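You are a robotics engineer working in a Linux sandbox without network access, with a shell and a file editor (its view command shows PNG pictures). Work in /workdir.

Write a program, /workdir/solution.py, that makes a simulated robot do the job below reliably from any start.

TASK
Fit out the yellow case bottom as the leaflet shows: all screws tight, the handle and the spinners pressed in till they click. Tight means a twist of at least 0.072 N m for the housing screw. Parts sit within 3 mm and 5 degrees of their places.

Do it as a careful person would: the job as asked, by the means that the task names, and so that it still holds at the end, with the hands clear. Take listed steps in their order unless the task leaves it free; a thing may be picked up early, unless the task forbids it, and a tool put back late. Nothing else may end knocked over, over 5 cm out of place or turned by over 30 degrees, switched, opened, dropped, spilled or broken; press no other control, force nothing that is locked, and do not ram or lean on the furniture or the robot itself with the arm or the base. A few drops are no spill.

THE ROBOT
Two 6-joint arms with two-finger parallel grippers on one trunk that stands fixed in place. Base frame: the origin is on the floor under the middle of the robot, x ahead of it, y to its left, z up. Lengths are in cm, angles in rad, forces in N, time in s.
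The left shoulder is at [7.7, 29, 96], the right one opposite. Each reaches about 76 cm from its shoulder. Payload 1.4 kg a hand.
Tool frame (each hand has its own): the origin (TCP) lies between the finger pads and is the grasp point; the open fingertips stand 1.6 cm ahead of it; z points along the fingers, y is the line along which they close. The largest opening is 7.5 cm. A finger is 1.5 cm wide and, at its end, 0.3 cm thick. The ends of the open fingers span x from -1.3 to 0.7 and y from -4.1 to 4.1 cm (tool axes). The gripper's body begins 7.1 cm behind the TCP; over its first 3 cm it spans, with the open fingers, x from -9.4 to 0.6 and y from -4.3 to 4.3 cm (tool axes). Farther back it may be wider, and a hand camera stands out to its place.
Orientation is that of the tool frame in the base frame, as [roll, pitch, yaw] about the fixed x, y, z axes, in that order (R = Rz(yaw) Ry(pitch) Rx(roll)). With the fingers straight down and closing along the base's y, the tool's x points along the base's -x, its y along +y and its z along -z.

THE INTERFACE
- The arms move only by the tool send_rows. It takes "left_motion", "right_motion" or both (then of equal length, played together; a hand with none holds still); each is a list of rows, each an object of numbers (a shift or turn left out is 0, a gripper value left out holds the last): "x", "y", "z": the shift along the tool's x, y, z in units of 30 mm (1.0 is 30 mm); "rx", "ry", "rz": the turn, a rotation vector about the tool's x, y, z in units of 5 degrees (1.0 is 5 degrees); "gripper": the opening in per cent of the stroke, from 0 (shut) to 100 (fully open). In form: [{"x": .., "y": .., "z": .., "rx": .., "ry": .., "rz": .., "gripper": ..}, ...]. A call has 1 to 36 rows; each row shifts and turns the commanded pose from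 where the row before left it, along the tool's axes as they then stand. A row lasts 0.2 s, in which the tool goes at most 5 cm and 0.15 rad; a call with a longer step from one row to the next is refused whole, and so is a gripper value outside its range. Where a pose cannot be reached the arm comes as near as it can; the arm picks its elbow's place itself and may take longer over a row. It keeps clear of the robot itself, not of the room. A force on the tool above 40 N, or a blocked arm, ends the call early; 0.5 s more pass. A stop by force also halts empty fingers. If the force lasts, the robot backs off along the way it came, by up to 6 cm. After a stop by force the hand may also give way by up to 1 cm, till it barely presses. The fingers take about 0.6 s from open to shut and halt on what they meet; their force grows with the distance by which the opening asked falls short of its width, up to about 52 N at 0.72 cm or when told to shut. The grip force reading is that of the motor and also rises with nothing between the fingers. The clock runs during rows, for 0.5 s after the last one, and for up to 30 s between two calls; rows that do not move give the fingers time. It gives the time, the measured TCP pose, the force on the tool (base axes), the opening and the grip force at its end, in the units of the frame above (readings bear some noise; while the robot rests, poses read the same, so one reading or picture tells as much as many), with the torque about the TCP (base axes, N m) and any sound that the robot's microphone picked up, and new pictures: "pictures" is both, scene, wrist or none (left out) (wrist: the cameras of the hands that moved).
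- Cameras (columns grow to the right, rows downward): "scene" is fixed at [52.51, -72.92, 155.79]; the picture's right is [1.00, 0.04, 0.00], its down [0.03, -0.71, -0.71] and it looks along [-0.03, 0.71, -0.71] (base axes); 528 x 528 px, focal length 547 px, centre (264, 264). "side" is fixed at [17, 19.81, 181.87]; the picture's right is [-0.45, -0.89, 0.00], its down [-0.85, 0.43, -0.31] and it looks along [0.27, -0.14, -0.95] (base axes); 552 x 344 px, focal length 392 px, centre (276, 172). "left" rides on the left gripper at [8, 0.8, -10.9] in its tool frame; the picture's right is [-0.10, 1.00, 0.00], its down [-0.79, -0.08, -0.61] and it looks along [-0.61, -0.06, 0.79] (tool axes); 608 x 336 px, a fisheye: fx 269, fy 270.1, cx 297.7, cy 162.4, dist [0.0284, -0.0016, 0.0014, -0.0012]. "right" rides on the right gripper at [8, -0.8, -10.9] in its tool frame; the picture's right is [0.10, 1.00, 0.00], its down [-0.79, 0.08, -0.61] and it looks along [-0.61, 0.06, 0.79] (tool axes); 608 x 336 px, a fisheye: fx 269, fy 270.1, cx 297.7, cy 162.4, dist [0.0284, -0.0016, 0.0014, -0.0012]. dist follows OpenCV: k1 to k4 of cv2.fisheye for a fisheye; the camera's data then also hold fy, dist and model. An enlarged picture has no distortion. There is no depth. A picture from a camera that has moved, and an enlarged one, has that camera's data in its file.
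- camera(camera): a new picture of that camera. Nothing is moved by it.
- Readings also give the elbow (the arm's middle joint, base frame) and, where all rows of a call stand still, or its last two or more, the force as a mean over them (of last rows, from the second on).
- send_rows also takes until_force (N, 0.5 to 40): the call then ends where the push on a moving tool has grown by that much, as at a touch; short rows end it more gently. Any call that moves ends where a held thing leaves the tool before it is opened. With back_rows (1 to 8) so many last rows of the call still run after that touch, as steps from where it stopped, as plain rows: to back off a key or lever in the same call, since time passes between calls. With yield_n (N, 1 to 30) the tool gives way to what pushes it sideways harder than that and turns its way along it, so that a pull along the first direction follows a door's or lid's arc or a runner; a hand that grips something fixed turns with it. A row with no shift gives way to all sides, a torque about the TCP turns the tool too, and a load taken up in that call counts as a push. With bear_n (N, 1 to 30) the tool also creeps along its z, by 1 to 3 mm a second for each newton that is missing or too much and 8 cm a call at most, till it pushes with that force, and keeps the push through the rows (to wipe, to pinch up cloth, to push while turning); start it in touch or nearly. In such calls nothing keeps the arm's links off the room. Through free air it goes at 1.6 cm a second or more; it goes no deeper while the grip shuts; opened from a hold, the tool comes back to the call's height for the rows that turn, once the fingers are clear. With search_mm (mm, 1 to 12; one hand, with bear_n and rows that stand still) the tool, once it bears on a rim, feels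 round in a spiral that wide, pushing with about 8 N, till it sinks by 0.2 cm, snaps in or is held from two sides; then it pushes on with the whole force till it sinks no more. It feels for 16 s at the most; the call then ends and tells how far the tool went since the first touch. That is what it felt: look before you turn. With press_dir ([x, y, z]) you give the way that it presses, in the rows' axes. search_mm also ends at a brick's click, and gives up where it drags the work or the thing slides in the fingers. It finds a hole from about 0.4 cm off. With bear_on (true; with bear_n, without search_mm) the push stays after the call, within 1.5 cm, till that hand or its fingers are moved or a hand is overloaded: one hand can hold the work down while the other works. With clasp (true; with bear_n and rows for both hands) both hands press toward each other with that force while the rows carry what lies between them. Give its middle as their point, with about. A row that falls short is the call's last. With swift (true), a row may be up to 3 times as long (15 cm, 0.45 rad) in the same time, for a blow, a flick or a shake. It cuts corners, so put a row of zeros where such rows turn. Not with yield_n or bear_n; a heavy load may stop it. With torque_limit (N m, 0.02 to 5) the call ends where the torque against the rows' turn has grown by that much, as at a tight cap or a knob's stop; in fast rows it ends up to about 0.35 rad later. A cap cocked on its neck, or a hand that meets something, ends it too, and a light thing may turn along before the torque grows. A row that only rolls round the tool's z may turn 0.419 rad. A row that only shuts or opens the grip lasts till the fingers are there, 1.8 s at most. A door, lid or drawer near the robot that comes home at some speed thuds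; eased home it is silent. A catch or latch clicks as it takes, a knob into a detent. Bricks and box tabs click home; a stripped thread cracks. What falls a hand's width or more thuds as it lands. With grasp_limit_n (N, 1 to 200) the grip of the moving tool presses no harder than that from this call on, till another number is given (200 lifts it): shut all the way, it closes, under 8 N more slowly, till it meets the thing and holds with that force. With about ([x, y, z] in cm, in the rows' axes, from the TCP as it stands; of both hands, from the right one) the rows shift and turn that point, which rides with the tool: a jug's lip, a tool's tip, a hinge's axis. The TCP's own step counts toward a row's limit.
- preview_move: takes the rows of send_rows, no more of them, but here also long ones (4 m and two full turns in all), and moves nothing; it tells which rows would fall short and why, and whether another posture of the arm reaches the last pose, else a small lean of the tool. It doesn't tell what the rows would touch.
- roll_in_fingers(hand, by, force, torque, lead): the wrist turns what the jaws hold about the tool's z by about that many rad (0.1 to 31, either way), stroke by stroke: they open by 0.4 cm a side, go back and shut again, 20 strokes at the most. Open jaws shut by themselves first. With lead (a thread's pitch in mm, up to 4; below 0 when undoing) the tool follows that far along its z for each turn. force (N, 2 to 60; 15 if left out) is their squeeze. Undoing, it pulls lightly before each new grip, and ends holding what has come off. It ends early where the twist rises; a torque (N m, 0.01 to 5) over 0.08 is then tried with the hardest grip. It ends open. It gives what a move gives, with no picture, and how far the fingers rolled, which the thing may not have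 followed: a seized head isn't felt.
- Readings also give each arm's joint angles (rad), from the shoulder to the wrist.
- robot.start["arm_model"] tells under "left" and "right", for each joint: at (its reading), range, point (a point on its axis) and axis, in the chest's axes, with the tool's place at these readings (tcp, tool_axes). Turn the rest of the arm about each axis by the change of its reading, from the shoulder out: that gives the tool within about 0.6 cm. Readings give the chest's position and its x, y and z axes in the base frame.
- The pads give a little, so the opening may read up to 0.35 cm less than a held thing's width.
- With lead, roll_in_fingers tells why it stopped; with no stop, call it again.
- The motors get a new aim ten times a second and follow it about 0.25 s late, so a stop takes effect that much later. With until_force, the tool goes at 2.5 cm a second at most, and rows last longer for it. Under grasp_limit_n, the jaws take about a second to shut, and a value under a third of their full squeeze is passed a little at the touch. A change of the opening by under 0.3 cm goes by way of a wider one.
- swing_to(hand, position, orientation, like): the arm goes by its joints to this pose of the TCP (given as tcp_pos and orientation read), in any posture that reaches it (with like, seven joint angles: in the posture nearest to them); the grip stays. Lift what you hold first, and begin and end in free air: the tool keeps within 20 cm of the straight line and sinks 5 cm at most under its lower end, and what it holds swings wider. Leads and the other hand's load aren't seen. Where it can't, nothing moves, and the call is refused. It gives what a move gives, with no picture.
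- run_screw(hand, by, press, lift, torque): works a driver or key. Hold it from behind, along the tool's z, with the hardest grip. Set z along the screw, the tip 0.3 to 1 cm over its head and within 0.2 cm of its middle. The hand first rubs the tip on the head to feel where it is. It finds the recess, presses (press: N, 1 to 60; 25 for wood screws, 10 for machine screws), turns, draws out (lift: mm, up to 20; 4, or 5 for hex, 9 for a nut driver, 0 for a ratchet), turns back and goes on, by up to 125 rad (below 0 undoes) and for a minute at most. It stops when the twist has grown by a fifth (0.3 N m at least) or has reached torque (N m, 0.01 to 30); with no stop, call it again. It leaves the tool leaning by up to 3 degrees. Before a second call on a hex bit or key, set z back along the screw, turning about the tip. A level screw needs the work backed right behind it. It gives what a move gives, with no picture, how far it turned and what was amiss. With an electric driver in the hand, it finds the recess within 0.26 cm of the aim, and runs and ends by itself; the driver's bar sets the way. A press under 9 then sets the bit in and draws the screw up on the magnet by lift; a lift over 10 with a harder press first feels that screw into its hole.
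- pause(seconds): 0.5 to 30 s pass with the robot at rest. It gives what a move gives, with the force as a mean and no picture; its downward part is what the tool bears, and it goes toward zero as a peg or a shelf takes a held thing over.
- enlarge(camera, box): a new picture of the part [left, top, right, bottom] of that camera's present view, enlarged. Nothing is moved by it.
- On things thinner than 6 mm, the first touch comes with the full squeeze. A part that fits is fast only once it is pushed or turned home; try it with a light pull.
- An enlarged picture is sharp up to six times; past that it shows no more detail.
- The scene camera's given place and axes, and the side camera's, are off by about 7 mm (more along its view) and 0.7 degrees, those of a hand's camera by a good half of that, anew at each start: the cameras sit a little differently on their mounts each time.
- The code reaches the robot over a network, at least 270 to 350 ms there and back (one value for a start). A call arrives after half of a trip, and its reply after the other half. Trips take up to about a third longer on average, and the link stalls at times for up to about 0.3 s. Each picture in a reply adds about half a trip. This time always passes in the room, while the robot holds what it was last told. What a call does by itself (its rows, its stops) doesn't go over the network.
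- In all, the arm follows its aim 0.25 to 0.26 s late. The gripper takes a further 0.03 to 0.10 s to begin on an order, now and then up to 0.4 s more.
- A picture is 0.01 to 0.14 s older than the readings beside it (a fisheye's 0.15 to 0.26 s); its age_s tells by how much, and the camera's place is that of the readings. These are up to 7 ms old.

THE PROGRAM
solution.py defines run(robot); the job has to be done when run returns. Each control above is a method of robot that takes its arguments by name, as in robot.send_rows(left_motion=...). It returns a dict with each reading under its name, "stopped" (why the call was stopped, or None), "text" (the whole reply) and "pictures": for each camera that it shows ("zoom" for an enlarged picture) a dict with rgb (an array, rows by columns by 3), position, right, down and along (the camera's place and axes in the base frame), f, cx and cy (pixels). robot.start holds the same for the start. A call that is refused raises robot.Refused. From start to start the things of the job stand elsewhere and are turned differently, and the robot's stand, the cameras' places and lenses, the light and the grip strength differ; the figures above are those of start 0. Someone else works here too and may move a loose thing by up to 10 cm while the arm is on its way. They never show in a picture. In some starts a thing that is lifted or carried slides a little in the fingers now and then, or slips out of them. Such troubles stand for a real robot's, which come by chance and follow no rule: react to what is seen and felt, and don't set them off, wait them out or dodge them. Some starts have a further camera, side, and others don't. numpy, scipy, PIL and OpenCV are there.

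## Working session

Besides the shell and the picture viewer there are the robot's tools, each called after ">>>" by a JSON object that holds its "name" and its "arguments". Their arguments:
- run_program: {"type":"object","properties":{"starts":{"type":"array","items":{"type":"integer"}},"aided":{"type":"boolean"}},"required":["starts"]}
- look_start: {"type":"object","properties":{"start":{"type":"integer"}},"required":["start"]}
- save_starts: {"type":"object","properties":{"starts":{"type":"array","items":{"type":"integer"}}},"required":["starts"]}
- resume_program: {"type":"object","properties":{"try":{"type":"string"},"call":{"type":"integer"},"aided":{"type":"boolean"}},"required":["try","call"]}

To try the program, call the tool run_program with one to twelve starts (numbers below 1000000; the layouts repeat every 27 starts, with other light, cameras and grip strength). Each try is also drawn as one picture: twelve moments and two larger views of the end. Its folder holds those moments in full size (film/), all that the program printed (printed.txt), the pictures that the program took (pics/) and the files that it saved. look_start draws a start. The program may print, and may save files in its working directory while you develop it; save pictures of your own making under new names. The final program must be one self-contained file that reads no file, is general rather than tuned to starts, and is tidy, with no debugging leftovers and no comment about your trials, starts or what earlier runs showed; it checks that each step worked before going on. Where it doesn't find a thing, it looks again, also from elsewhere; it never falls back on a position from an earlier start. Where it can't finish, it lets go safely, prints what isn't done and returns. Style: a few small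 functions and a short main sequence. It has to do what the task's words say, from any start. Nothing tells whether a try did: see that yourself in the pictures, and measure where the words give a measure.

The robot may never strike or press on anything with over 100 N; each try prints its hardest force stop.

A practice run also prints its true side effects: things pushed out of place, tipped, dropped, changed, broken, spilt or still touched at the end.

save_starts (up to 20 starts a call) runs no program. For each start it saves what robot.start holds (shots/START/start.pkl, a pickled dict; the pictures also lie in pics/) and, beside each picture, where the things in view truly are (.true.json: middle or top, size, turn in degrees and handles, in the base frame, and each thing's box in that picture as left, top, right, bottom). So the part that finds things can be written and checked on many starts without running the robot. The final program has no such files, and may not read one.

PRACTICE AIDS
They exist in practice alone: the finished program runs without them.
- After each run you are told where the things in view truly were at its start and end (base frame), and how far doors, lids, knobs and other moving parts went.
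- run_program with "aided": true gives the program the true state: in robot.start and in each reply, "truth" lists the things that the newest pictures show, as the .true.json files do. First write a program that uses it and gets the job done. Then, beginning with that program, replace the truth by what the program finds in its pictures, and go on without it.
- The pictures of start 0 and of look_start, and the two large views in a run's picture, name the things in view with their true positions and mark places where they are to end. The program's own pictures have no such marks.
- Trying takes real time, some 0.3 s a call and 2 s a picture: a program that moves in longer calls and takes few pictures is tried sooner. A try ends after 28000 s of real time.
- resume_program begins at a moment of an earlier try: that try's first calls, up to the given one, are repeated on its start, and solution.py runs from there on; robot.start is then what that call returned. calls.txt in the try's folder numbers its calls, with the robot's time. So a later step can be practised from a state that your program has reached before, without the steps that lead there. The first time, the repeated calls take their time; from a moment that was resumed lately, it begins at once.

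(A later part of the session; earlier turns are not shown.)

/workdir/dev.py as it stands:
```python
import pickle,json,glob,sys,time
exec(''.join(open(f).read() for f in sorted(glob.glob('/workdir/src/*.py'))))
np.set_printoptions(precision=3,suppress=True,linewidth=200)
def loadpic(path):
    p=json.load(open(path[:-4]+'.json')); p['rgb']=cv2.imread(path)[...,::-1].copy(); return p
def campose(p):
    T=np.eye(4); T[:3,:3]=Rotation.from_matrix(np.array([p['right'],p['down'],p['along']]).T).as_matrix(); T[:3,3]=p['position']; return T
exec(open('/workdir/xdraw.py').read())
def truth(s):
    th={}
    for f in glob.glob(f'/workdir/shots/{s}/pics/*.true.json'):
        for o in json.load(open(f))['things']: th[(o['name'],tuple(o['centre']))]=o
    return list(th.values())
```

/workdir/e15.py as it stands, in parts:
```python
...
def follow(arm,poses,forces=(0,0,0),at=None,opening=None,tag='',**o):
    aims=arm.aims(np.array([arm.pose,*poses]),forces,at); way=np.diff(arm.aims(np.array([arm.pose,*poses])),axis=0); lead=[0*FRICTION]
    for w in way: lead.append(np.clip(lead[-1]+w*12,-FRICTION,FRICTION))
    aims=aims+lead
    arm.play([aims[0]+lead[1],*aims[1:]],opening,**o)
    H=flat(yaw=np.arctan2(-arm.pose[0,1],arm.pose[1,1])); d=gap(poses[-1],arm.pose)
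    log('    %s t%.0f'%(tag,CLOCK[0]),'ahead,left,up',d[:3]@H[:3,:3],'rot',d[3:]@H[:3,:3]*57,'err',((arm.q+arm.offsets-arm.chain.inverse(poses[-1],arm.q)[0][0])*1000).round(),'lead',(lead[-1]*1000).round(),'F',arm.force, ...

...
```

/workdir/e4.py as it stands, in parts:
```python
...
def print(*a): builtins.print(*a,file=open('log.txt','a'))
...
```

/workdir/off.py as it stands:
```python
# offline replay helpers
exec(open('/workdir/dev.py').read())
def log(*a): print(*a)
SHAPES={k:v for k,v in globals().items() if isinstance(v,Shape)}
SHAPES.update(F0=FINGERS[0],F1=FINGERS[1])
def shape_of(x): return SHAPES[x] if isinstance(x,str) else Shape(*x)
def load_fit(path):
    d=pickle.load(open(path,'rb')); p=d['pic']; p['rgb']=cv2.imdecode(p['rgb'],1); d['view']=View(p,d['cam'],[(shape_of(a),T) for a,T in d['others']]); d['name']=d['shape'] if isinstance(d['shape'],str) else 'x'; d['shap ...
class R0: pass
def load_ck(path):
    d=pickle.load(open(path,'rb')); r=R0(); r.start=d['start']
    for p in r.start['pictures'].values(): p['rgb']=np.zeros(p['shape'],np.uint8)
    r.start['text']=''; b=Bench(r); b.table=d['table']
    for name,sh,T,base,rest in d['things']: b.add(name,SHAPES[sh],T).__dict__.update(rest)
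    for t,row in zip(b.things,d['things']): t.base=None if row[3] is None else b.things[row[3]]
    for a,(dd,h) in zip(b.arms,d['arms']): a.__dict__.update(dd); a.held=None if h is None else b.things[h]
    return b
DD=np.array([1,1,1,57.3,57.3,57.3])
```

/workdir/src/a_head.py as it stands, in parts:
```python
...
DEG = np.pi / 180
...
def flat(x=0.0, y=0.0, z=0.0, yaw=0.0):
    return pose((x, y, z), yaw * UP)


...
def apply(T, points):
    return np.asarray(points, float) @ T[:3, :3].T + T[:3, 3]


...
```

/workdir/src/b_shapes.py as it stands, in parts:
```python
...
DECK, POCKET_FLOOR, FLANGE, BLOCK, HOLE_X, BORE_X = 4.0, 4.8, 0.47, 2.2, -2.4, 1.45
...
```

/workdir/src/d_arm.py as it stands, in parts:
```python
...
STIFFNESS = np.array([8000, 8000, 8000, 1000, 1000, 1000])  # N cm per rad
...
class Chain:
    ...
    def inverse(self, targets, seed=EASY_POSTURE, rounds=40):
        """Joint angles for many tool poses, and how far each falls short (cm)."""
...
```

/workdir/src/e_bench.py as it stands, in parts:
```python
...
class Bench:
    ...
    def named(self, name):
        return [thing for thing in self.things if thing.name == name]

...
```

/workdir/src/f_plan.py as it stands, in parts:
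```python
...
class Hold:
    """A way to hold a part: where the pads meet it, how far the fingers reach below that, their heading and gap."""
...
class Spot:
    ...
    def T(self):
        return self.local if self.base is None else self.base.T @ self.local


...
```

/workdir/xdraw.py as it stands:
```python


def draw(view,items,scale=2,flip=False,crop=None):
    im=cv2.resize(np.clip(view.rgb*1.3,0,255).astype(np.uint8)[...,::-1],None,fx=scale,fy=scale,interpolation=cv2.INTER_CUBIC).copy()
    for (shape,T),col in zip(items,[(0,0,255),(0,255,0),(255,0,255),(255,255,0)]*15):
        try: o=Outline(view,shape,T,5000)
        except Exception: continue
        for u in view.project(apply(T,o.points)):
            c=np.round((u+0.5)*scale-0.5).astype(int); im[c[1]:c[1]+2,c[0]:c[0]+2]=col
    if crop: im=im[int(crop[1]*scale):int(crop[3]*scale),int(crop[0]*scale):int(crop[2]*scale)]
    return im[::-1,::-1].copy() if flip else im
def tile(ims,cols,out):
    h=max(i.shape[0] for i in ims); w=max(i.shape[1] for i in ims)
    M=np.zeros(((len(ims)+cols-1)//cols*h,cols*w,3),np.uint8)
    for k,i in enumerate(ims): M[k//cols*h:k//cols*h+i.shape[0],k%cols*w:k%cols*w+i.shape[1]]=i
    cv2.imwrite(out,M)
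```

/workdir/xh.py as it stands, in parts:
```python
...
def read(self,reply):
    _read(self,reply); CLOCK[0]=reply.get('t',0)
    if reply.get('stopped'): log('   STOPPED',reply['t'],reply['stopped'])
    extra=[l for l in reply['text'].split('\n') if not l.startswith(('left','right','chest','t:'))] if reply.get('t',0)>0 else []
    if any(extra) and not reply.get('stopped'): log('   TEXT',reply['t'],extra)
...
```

>>> {"name": "resume_program", "arguments": {"try": "022_start13", "call": 432, "aided": true}}

```text
start 13: the program ran to its end; ended at 1028 s after 85 calls; force stops 0; side effects: cb housing1 is still touched; cb screw0 is still touched; picture: runs/023_start13/film.png
truly, at the start (base frame, cm): case bottom middle [55.7, 1.4, 76.6], turned -92.0 degrees; swivel bush middle [46.6, -19.5, 75.2], turned -88.0 degrees; swivel bush middle [46.7, -23.5, 75.2], turned -88.0 degrees; wheel housing middle [54.9, 27.5, 75.1], turned -84.0 degrees; wheel housing middle [49.3, 38.5, 75.1], turned 126.0 degrees; swivel bush middle [46.8, -27.5, 75.2], turned -88.0 degrees; wheel housing middle [67.1, 28.6, 75.1], turned -89.0 degrees; swivel bush middle [46.9, -31.5, 75.2], turned -88.0 degrees; wheel housing middle [68.3, 37.8, 75.1], turned 92.0 degrees; housing screw middle [38.4, -20.9, 75.2], turned -97.0 degrees; twin spinner middle [56.6, -21.9, 78.3], turned -112.0 degrees; housing screw middle [37.9, -24.9, 75.2], turned -97.0 degrees; twin spinner middle [53.3, -30.3, 78.3], turned -112.0 degrees; housing screw middle [37.5, -28.8, 75.2], turned -97.0 degrees; twin spinner middle [65.0, -25.3, 78.3], turned -112.0 degrees; housing screw middle [37.0, -32.8, 75.2], turned -97.0 degrees
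truly, at the end (base frame, cm): case bottom middle [58.7, 0.7, 76.6], turned -96.0 degrees; swivel bush middle [46.6, -19.5, 75.2], turned -88.0 degrees; swivel bush middle [46.7, -23.5, 75.2], turned -88.0 degrees; wheel housing middle [54.9, 27.5, 75.1], turned -84.0 degrees; wheel housing middle [66.1, 11.8, 79.9], turned 84.0 degrees; swivel bush middle [46.8, -27.5, 75.2], turned -88.0 degrees; wheel housing middle [67.1, 28.6, 75.1], turned -89.0 degrees; swivel bush middle [46.9, -31.5, 75.2], turned -88.0 degrees; wheel housing middle [53.7, 13.1, 79.9], turned 84.0 degrees; housing screw middle [53.5, 10.7, 78.9], turned -160.0 degrees; twin spinner middle [56.6, -21.9, 78.3], turned -112.0 degrees; housing screw middle [37.9, -24.8, 75.2], turned -96.0 degrees; twin spinner middle [53.3, -30.3, 78.3], turned -112.0 degrees; housing screw middle [37.5, -28.7, 75.2], turned -96.0 degrees; twin spinner middle [65.0, -25.3, 78.3], turned -112.0 degrees; housing screw middle [37.0, -32.7, 75.2], turned -96.0 degrees
```

```bash
cd /workdir; L=runs/023_start13/log.txt; grep -v "fit0\|fit1\|CHECKP\|TRUTH case\|back t" $L | sed 's/lead \[[^]]*\]//; s/ahead,left,up//' | cut -c1-220
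```

```text
  0 force 30 limit 0.04 closed 0.76 32.5 hole in tool [0.58 0.12 1.81] M [-0.02, -0.02, 0.01]
   STOPPED 864.0 stopped in row 14 (left hand): the torque grew by the amount asked; the commanded pose is now the measured one
   turned [ -0.19   0.59   0.13  -0.56   0.23 -40.09] F [-0.8  0.8  0. ] M [0.03, -0.07, -0.01] 0.76
   TRUTH housing screw [52.1, 9.8, 78.9] -139.0 0 [78.1, 79.7]
  1 force 30 limit 0.06 closed 0.79 26.3 hole in tool [0.66 0.13 1.77] M [0.0, 0.06, 0.02]
    turn t876  [-0.05  0.16  0.15] rot [-0.2  -0.21  1.06] err [-1. -7.  6. -2.  9. 15.]  F [ 1.8 -1.8 -1.3] M [-0.02, -0.03, 0.04] w 0.75
   TRUTH housing screw [52.1, 9.7, 78.9] -138.0 0 [78.1, 79.7]
  screw gap -0.07 [-0.05 -0.03] hole in tool [0.46 0.02 1.83]
  2 force 30 limit 0.08 closed 0.79 27.5 hole in tool [0.57 0.03 1.86] M [0.02, 0.05, -0.03]
    turn t891  [-0.17  0.04  0.15] rot [-0.33  0.3   0.66] err [-1. -7.  2. 11.  2. 13.]  F [-0.5 -1.3  1.7] M [-0.04, -0.06, 0.07] w 0.75
   TRUTH housing screw [52.1, 9.7, 78.9] -138.0 0 [78.1, 79.7]
  3 force 30 limit 0.08 closed 0.78 29.3 hole in tool [0.64 0.04 1.76] M [-0.06, -0.01, -0.05]
    turn t904  [-0.1   0.06  0.11] rot [-0.07 -0.1   0.82] err [ 1. -6.  6. -0.  9. 13.]  F [-1.3 -0.3  2.3] M [0.02, 0.01, 0.05] w 0.74
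   TRUTH housing screw [52.2, 9.7, 78.9] -138.0 0 [78.1, 79.7]
  4 force 40 limit 0.11 closed 0.8 39.3 hole in tool [0.58 0.09 1.81] M [-0.06, 0.05, -0.02]
    turn t914  [0.2  0.07 0.13] rot [-0.11 -1.13  1.52] err [  3.  -4.  11. -26.  20.  22.]  F [ 1.9 -2.1  0.5] M [-0.02, -0.02, 0.14] w 0.76
   TRUTH housing screw [52.2, 9.7, 78.9] -154.0 0 [78.1, 79.7]
  screw gap -0.06 [-0.04 -0.03] hole in tool [0.57 0.12 1.75]
  5 force 40 limit 0.11 closed 0.8 39.0 hole in tool [0.63 0.07 1.77] M [0.02, 0.03, -0.03]
    turn t928  [-0.1   0.08  0.12] rot [-0.29 -0.11  1.38] err [ 1. -7.  6. -0. 12. 23.]  F [-0.2 -1.5  0.9] M [0.01, 0.01, 0.14] w 0.73
   TRUTH housing screw [52.2, 9.7, 78.9] -158.0 0 [78.1, 79.7]
  6 force 52 limit 0.15 closed 0.74 50.6 hole in tool [0.61 0.08 1.83] M [-0.02, -0.02, -0.02]
    turn t939  [0.02 0.05 0.2 ] rot [-0.42 -0.58  1.9 ] err [ 2. -7.  8. -9. 18. 31.]  F [ 0.9 -0.9 -1.3] M [0.05, -0.12, 0.3] w 0.72
   TRUTH housing screw [52.2, 9.7, 78.9] -158.0 0 [78.1, 79.7]
  7 force 25 limit 0.00 closed 0.72 40.4 hole in tool [0.6  0.03 1.81] M [-0.03, 0.09, 0.0]
   STOPPED 949.0 stopped in row 9 (left hand): the held thing left the tool; the commanded pose is now the measured one
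   turned [ -0.31   0.77   0.53  -0.01  -0.28 -54.17] F [-0.8 -0.3 -0.1] M [0.01, -0.03, -0.03] 0.0
   TRUTH housing screw [52.4, 9.8, 78.9] -158.0 0 [78.1, 79.7]
  screw gap -0.08 [-0.04 -0.03] hole in tool [0.41 0.14 1.88]
  8 force 25 limit 0.00 closed 0.77 40.1 hole in tool [0.47 0.05 1.87] M [-0.07, -0.03, 0.01]
   STOPPED 961.2 stopped in row 9 (left hand): the held thing left the tool; the commanded pose is now the measured one
   turned [ -0.09   0.8    0.69   0.05  -0.5  -54.58] F [-0.3 -1.   0.2] M [0.03, -0.01, 0.0] 0.02
   TRUTH housing screw [52.6, 9.8, 78.9] -161.0 0 [78.1, 79.7]
  9 force 35 limit 0.00 closed 0.77 34.1 hole in tool [0.58 0.1  1.77] M [0.0, 0.0, 0.01]
   STOPPED 971.0 stopped in row 9 (left hand): the held thing left the tool; the commanded pose is now the measured one
   turned [ -0.1    0.71   0.61  -0.02  -0.64 -54.61] F [ 0.3 -0.4  0.5] M [0.02, -0.02, 0.03] 0.02
   TRUTH housing screw [52.9, 9.7, 78.9] -161.0 0 [78.1, 79.7]
  10 force 35 limit 0.00 closed 0.76 34.2 hole in tool [0.67 0.28 1.71] M [0.02, 0.05, 0.05]
   STOPPED 981.0 stopped in row 9 (left hand): the held thing left the tool; the commanded pose is now the measured one
   turned [ -0.05   0.58   0.75   0.38  -0.73 -54.71] F [-0.1  0.1 -0.2] M [0.02, 0.02, 0.0] 0.0
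   TRUTH housing screw [53.2, 9.7, 78.9] -162.0 0 [78.1, 79.7]
  screw gap -0.07 [-0.04 -0.03] hole in tool [ 0.13 -0.27  2.12]
  11 force 52 limit 0.00 closed 0.0 39.5 hole in tool [0.09 0.05 2.35] M [0.0, 0.05, -0.02]
    turn t993  [-0.2   0.07  0.01] rot [0.06 0.11 0.05] err [-1. -6.  9. -1.  1. -0.]  F [ 0.7 -2.   0.2] M [0.0, 0.02, 0.05] w 0.0
   TRUTH housing screw [53.4, 10.0, 78.9] -162.0 0 [78.1, 79.7]
  12 force 52 limit 0.00 closed 0.64 51.1 hole in tool [ 0.52 -0.13  1.87] M [0.05, 0.03, 0.1]
   STOPPED 1001.7 stopped in row 4 (left hand): the held thing left the tool; the commanded pose is now the measured one
   turned [ 0.19 -0.12  1.01 -0.89 -1.43 -9.9 ] F [-2.2  0.4  0.1] M [0.01, 0.01, 0.01] 0.02
   TRUTH housing screw [53.5, 10.0, 78.9] -161.0 0 [78.1, 79.7]
  13 force 52 limit 0.00 closed 0.0 38.8 hole in tool [0.54 0.33 1.85] M [0.01, 0.08, -0.03]
    turn t1011  [ 0.06 -0.07  0.08] rot [ 0.18 -0.26  0.52] err [ 4. -1. -1. -2. 12.  8.]  F [-0.4 -1.   1.8] M [0.01, 0.03, 0.01] w 0.0
   TRUTH housing screw [53.5, 10.0, 78.9] -161.0 0 [78.1, 79.7]
  screw gap -0.07 [-0.03 -0.03] hole in tool [0.66 0.93 1.93]
  14 force 52 limit 0.00 closed 0.01 39.4 hole in tool [0.53 0.72 2.08] M [0.04, 0.0, -0.01]
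    turn t1023  [ 0.   -0.17 -0.  ] rot [-0.12  0.09  0.26] err [ 4.  1. -3.  4.  4.  8.]  F [ 2.1 -2.1 -0.3] M [-0.04, 0.0, 0.04] w 0.01
   TRUTH housing screw [53.5, 10.3, 78.9] -160.0 0 [78.1, 79.7]
```

```bash
cd /workdir
cat > t26.py <<'EOF'
exec(open('off.py').read()); import re
b=load_ck('runs/022_start13/ck_st42.pkl'); arm=b.left
h=min([t for t in b.named('housing') if t.base],key=lambda t:t.T[0,3]); c=apply(h.T,(HOLE_X,0,FLANGE))
tool=Hold((0,0,.3),.2,0,.9).tool(39*DEG); q=arm.chain.inverse(np.array([flat(*c,a*DEG)@tool for a in(-14,-15)]),arm.q)[0]; dq=(q[1]-q[0])/DEG; print(dq)
for f in('022','023'):
    out=[]
    for l in open(f'runs/{f}_start13/log.txt'):
        m=re.search(r'turn t.*err \[([^\]]*)\]',l)
        if m: out.append(-np.array(m[1].split(),float)/1000@(dq*STIFFNESS)/100)
    print(np.round(out,2))
EOF
python3 t26.py
```

```text
[-0.177 -0.042  0.096 -0.143 -0.735 -0.924]
[ 0.07  0.13  0.01 -0.09 -0.14  0.04  0.06  0.02 -0.07  0.   -0.   -0.07  0.06 -0.01  0.02  0.1   0.1   0.04 -0.02  0.03  0.09  0.02  0.12  0.1   0.11  0.05  0.07  0.22 -0.06 -0.02  0.    0.1   0.11
  0.03  0.12  0.25  0.09  0.01  0.25  0.28  0.12  0.11  0.11  0.06  0.26  0.08]
[ 0.12  0.1   0.13  0.26  0.25  0.35 -0.1   0.22  0.19]
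```

```bash
cd /workdir && ls && wc -l src/*.py && cat mk.sh
```

```text
__pycache__
ba1.py
cal0.pkl
dev.py
e1.py
e10.py
e11.py
e12.py
e13.py
e14.py
e15.py
e2.py
e3.py
e4.py
e5.py
e6.py
e7.py
e8.py
e9.py
fake.py
geo.py
kin.py
lib0.py
mk.sh
models0.py
mont.py
off.py
pics
plot.py
runs
shots
solution.py
src
start0
t1.py
t10.py
t11.py
t12.py
t13.py
t14.py
t15.py
t16.py
t17.py
t18.py
t19.py
t2.py
t20.py
t21.py
t22.py
t23.py
t24.py
t25.py
t26.py
t3.py
t4.py
t5.py
t6.py
t7.py
t8.py
t9.py
tools_leaf.py
xdraw.py
xh.py
   73 src/a_head.py
  133 src/b_shapes.py
  241 src/c_vision.py
  182 src/d_arm.py
  236 src/e_bench.py
   99 src/f_plan.py
   78 src/g_act.py
 1042 total
#!/bin/bash
# ./mk.sh eN.py [checkpoint.pkl]
cd /workdir; cat src/*.py xdraw.py xh.py $1 > solution.py
if [ -n "$2" ]; then python3 -c "
import base64,zlib,pickle,sys
b=open('$2','rb').read(); print('resume at call',pickle.loads(b)['n'],file=sys.stderr); print('CK=%r'%base64.b64encode(zlib.compress(b)))" >> solution.py; fi
python3 -m py_compile solution.py
```

```bash
cd /workdir && cat src/a_head.py src/b_shapes.py
```

```text
import cv2
import numpy as np
from scipy.optimize import least_squares
from scipy.spatial import ConvexHull
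from scipy.spatial.transform import Rotation

DEG = np.pi / 180
UP = np.array([0.0, 0.0, 1.0])


# ---------------------------------------------------------------- poses (4 x 4 matrices, cm)

def pose(shift=(0, 0, 0), turn=(0, 0, 0)):
    T = np.eye(4)
    T[:3, :3] = Rotation.from_rotvec(turn).as_matrix()
    T[:3, 3] = shift
    return T


def frame(axes, origin):
    return pose(origin, Rotation.from_matrix(axes).as_rotvec())


def hand(position, heading, tilt):
    """Tool pose with the fingers down, leaning forward by tilt in the direction of heading."""
    return pose(position, heading * UP) @ pose(turn=(0, np.pi - tilt, 0))


def flat(x=0.0, y=0.0, z=0.0, yaw=0.0):
    return pose((x, y, z), yaw * UP)


def inv(T):
    return np.linalg.inv(T)


def apply(T, points):
    return np.asarray(points, float) @ T[:3, :3].T + T[:3, 3]


def yaw_of(T):
    return np.arctan2(T[1, 0], T[0, 0])


def wrap(angle):
    return (angle + np.pi) % (2 * np.pi) - np.pi


def unit(v):
    return v / (np.linalg.norm(v, axis=-1, keepdims=True) + 1e-12)


def gap(A, B):
    """Shift and turn, in base axes, that take pose A to pose B."""
    return np.r_[B[:3, 3] - A[:3, 3], Rotation.from_matrix(B[:3, :3] @ A[:3, :3].T).as_rotvec()]


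def nudged(T, step):
    """Pose T shifted and turned about its own origin, in base axes."""
    out = pose(turn=step[3:]) @ T
    out[:3, 3] = T[:3, 3] + step[:3]
    return out




def raised(T, height):
    return flat(z=height) @ T


def between(A, B, count):
    """So many poses on the straight way from A to B, the last being B."""
    return np.array([nudged(A, gap(A, B) * (k + 1) / count) for k in range(count)])
# ---------------------------------------------------------------- shapes of the things

DARK, YELLOW, BLUE, LIGHT, WOOD, HUB, STEEL, BLACK = range(8)


class Shape:
    """A union of convex solids, each given as (corner points, tone), with points along its edges."""

    def __init__(self, solids, spacing=0.3):
        self.solids, self.spacing, self.hulls, rows = solids, spacing, [], []
        self.boxes = np.array([(points.min(axis=0), points.max(axis=0)) for points, _ in solids])
        self.low, self.high = self.boxes[:, 0].min(axis=0), self.boxes[:, 1].max(axis=0)
        for points, tone in solids:
            hull = ConvexHull(points)
            middle = (hull.min_bound + hull.max_bound) / 2
            self.hulls.append((np.unique(hull.equations.round(6), axis=0), tone, middle,
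                               np.linalg.norm(hull.points - middle, axis=1).max()))
            for i, k in np.argwhere(hull.neighbors > np.arange(len(hull.neighbors))[:, None]):
                n1, n2 = hull.equations[[i, hull.neighbors[i, k]], :3]
                a, b = hull.points[np.delete(hull.simplices[i], k)]
                length = np.linalg.norm(b - a)
                if n1 @ n2 < 0.9999 and length > 0.03:
                    count = int(np.ceil(length / spacing))
                    rows += [np.r_[a + (b - a) * (j + 0.5) / count, (b - a) / length, n1, n2] for j in range(count)]
        self.points, self.tangents, self.normals1, self.normals2 = np.split(np.array(rows), 4, axis=1)

    def cast(self, eye, rays):
        """Distance, tone and face normal of the first hit of each ray, all in the shape's axes."""
        depth, tones, faces = np.full(len(rays), np.inf), np.full(len(rays), BLUE), np.zeros((len(rays), 3))
        for planes, tone, middle, radius in self.hulls:
            near = np.flatnonzero((middle - eye) @ (middle - eye) - (rays @ (middle - eye)) ** 2 < radius ** 2)
            slope = rays[near] @ planes[:, :3].T + 1e-12
            reach = -(planes[:, :3] @ eye + planes[:, 3]) / slope
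            entry = np.where(slope < 0, reach, -np.inf)
            first = entry.max(axis=1)
            hit = (first > 0) & (first < np.where(slope > 0, reach, np.inf).min(axis=1)) & (first < depth[near])
            depth[near[hit]], tones[near[hit]] = first[hit], tone
            faces[near[hit]] = planes[entry[hit].argmax(axis=1), :3]
        return depth, tones, faces


def box(xs, ys, zs):
    return np.array([(x, y, z) for x in xs for y in ys for z in zs], float)


def lathe(profile, x=0.0, y=0.0, sides=20):
    """Points of a body turned about the vertical through (x, y); the profile lists (radius, z)."""
    angles = np.arange(sides) * 2 * np.pi / sides
    return np.array([(x + r * np.cos(a), y + r * np.sin(a), z) for r, z in profile for a in angles])


def disc(radius, z, x=0.0, y=0.0, sides=20):
    return lathe([(radius, z - 0.02), (radius, z + 0.004)], x, y, sides)


def rounded(xs, ys, zs, radius):
    """Points of a box with rounded edges."""
    core = box(*[(low + radius, high - radius) for low, high in (xs, ys, zs)])
    return (core[:, None] + radius * unit(box(*[(-1, 0, 1)] * 3))).reshape(-1, 3)


def moved(solids, T):
    return [(apply(T, points), tone) for points, tone in solids]


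def joined(shapes):
    """One shape out of several, each given with its pose."""
    return Shape([solid for shape, T in shapes for solid in moved(shape.solids, T)], min(shape.spacing for shape, _ in shapes))


DECK, POCKET_FLOOR, FLANGE, BLOCK, HOLE_X, BORE_X = 4.0, 4.8, 0.47, 2.2, -2.4, 1.45
POCKETS = [flat(end * 11.8, side * 6.2, POCKET_FLOOR, np.pi * (end < 0)) for end in (1, -1) for side in (1, -1)]


def case_solids():
    arc = np.linspace(0, np.pi / 2, 6)
    profile = [(2.0, 0.0)] + [(1.3 + 0.7 * np.cos(a), DECK - 0.7 + 0.7 * np.sin(a)) for a in arc]
    corner = np.array([(15 + r * np.cos(a), 8.5 + r * np.sin(a), z) for r, z in profile for a in arc])
    solids = [(np.concatenate([corner * signs for signs in box((-1, 1), (-1, 1), (1,))]), YELLOW),
              (box((-15, 15), (-10.505, 10.505), (0, 1.1)), DARK), (box((-17.005, 17.005), (-8.5, 8.5), (0, 1.1)), DARK)]
    solids += [(lathe([(0.4, DECK), (0.4, 4.8), (0.3, 4.9)], x, 0, 12), DARK) for x in (-5, 5)]
    wall = [(0.45, 0), (0.45, 0.4), (0.2, 0.4), (0.06, 0.2), (0.06, 0)]
    pocket = [(box((-4.15, 4.15), (-3.25, 3.25), (DECK - POCKET_FLOOR, 0)), YELLOW), (disc(0.27, 0, HOLE_X, 0, 12), DARK)]
    for k in (-1, 1):
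        pocket.append((np.array([(k * (3.7 + out), y, z) for out, z in wall for y in (-3.25, 3.25)]), YELLOW))
        pocket.append((np.array([(x, k * (2.8 + out), z) for out, z in wall for x in (-4.15, 4.15)]), YELLOW))
    return solids + [solid for T in POCKETS for solid in moved(pocket, T)]


def spinner_solids():
    def turned(profile):
        return lathe(profile, sides=28)[:, [0, 2, 1]] + (1.6, 0, 3.6)
    solids = [(lathe([(1.4, 0), (1.4, 0.7)]), DARK), (lathe([(0.45, 0), (0.45, -1.8)], sides=12), STEEL),
              (np.vstack([turned([(1, -0.55), (1, 0.55)]), box((-0.8, 0.8), (-0.55, 0.55), (0.7,))]), DARK)]
    for k in (-1, 1):
        solids += [(turned([(2.3, k * 2.15), (2.44, k * 2.09), (2.5, k * 1.95), (2.5, k * 0.85), (2.44, k * 0.71), (2.3, k * 0.65)]), DARK),
                   (turned([(1.7, k * 2.13), (1.7, k * 2.154)]), HUB), (turned([(0.5, k * 2.13), (0.5, k * 2.158)]), DARK)]
    return solids


def finger_solids():
    """The finger on the tool's +y side, its inner face at y = 0."""
    def section(z, inner, front, back, inset=0.0):
        return [(x, y, z) for x, outer in ((0.6 - inset, front), (-0.78 - 0.72 * (1.6 - z) + inset, back)) for y in (inner, outer)]
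    knee = section(-1.25, 0.1, 0.77, 0.6)
    tip = section(1.62, 0.12, 0.24, 0.24, 0.12) + section(1.5, 0.08, 0.3, 0.3) + section(0.85, 0, 0.1, 0.1)
    return [(np.array(tip + knee), DARK), (np.array(knee + section(-5.3, 0.32, 2.43, 1.9)), DARK)]


CASE, SPINNER = Shape(case_solids()), Shape(spinner_solids())
HOUSING = Shape([(box((-3.7, -0.8), (-2.8, 2.8), (0, FLANGE)), DARK), (box((-0.8, 3.7), (-2.8, 2.8), (0, BLOCK)), DARK),
                 (disc(0.84, BLOCK, BORE_X), BLACK), (disc(0.66, FLANGE, HOLE_X, 0, 16), LIGHT),
                 (disc(0.3, FLANGE + 0.004, HOLE_X, 0, 12), DARK)], 0.2)
HANDLE = Shape([(rounded((-6.2, 6.2), (-1.2, 1.2), (2.3, 3.3), 0.37), DARK)]
               + [(box(xs, (-1.2, 1.2), (0, 2.4)), DARK) for xs in ((-6.2, -3.8), (3.8, 6.2))])
SCREW = Shape([(lathe([(0.45, 0), (0.45, 0.29), (0.36, 0.47)], sides=16), STEEL),
               (lathe([(0.25, 0), (0.25, -1.02), (0.16, -1.14)], sides=12), STEEL)], 0.06)
BUSH = Shape([(lathe([(1.3, 0), (1.3, 0.4)], sides=24), LIGHT), (lathe([(0.8, 0), (0.8, -1.2)]), LIGHT), (disc(0.56, 0.4), STEEL)], 0.15)
SCREW_RACK = Shape([(box((-7.8, 7.8), (-1.6, 1.6), (0, 1.2)), DARK)])
BUSH_RACK = Shape([(box((-7.8, 7.8), (-1.6, 1.6), (0, 1.2)), WOOD)])
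SPINNER_RACK = Shape([(box((-6.2, 6.2), (-6.2, 6.2), (0, 2.2)), WOOD)])
DRIVER = Shape([(lathe(profile, sides=12)[:, [2, 0, 1]] + 1.55 * UP, tone) for profile, tone in (
    ([(0.8, -10.2), (1.45, -9.4), (1.6, -7.3)], YELLOW), ([(1.6, -7.3), (1.55, -3.5), (1.15, -1)], DARK),
    ([(1.15, -1), (1.3, 0.4), (0.9, 1.3)], YELLOW), ([(0.27, 1.3), (0.27, 10.2)], STEEL))])
SCREW_SLOTS, BUSH_SLOTS = ([flat(x, 0, z) for x in (-6, -2, 2, 6)] for z in (1.55, 1.6))
SPINNER_SLOTS = [pose((x, y, 2.25), (0, 2 * DEG, 0)) for x in (-4.5, 4.5) for y in (-4.5, 4.5)]
FINGERS = [Shape([(points * (1, k, 1), tone) for points, tone in finger_solids()], 0.15) for k in (-1, 1)]
PALM = Shape([(box((-9.4, 0.6), (-6.4, 6.4), (-12, -5.3)), DARK)], 20)


def gripper(T, width):
    """The shapes of a gripper at tool pose T, with their poses."""
    return [(finger, T @ flat(y=k * width / 2)) for k, finger in zip((-1, 1), FINGERS)] + [(PALM, T)]
```

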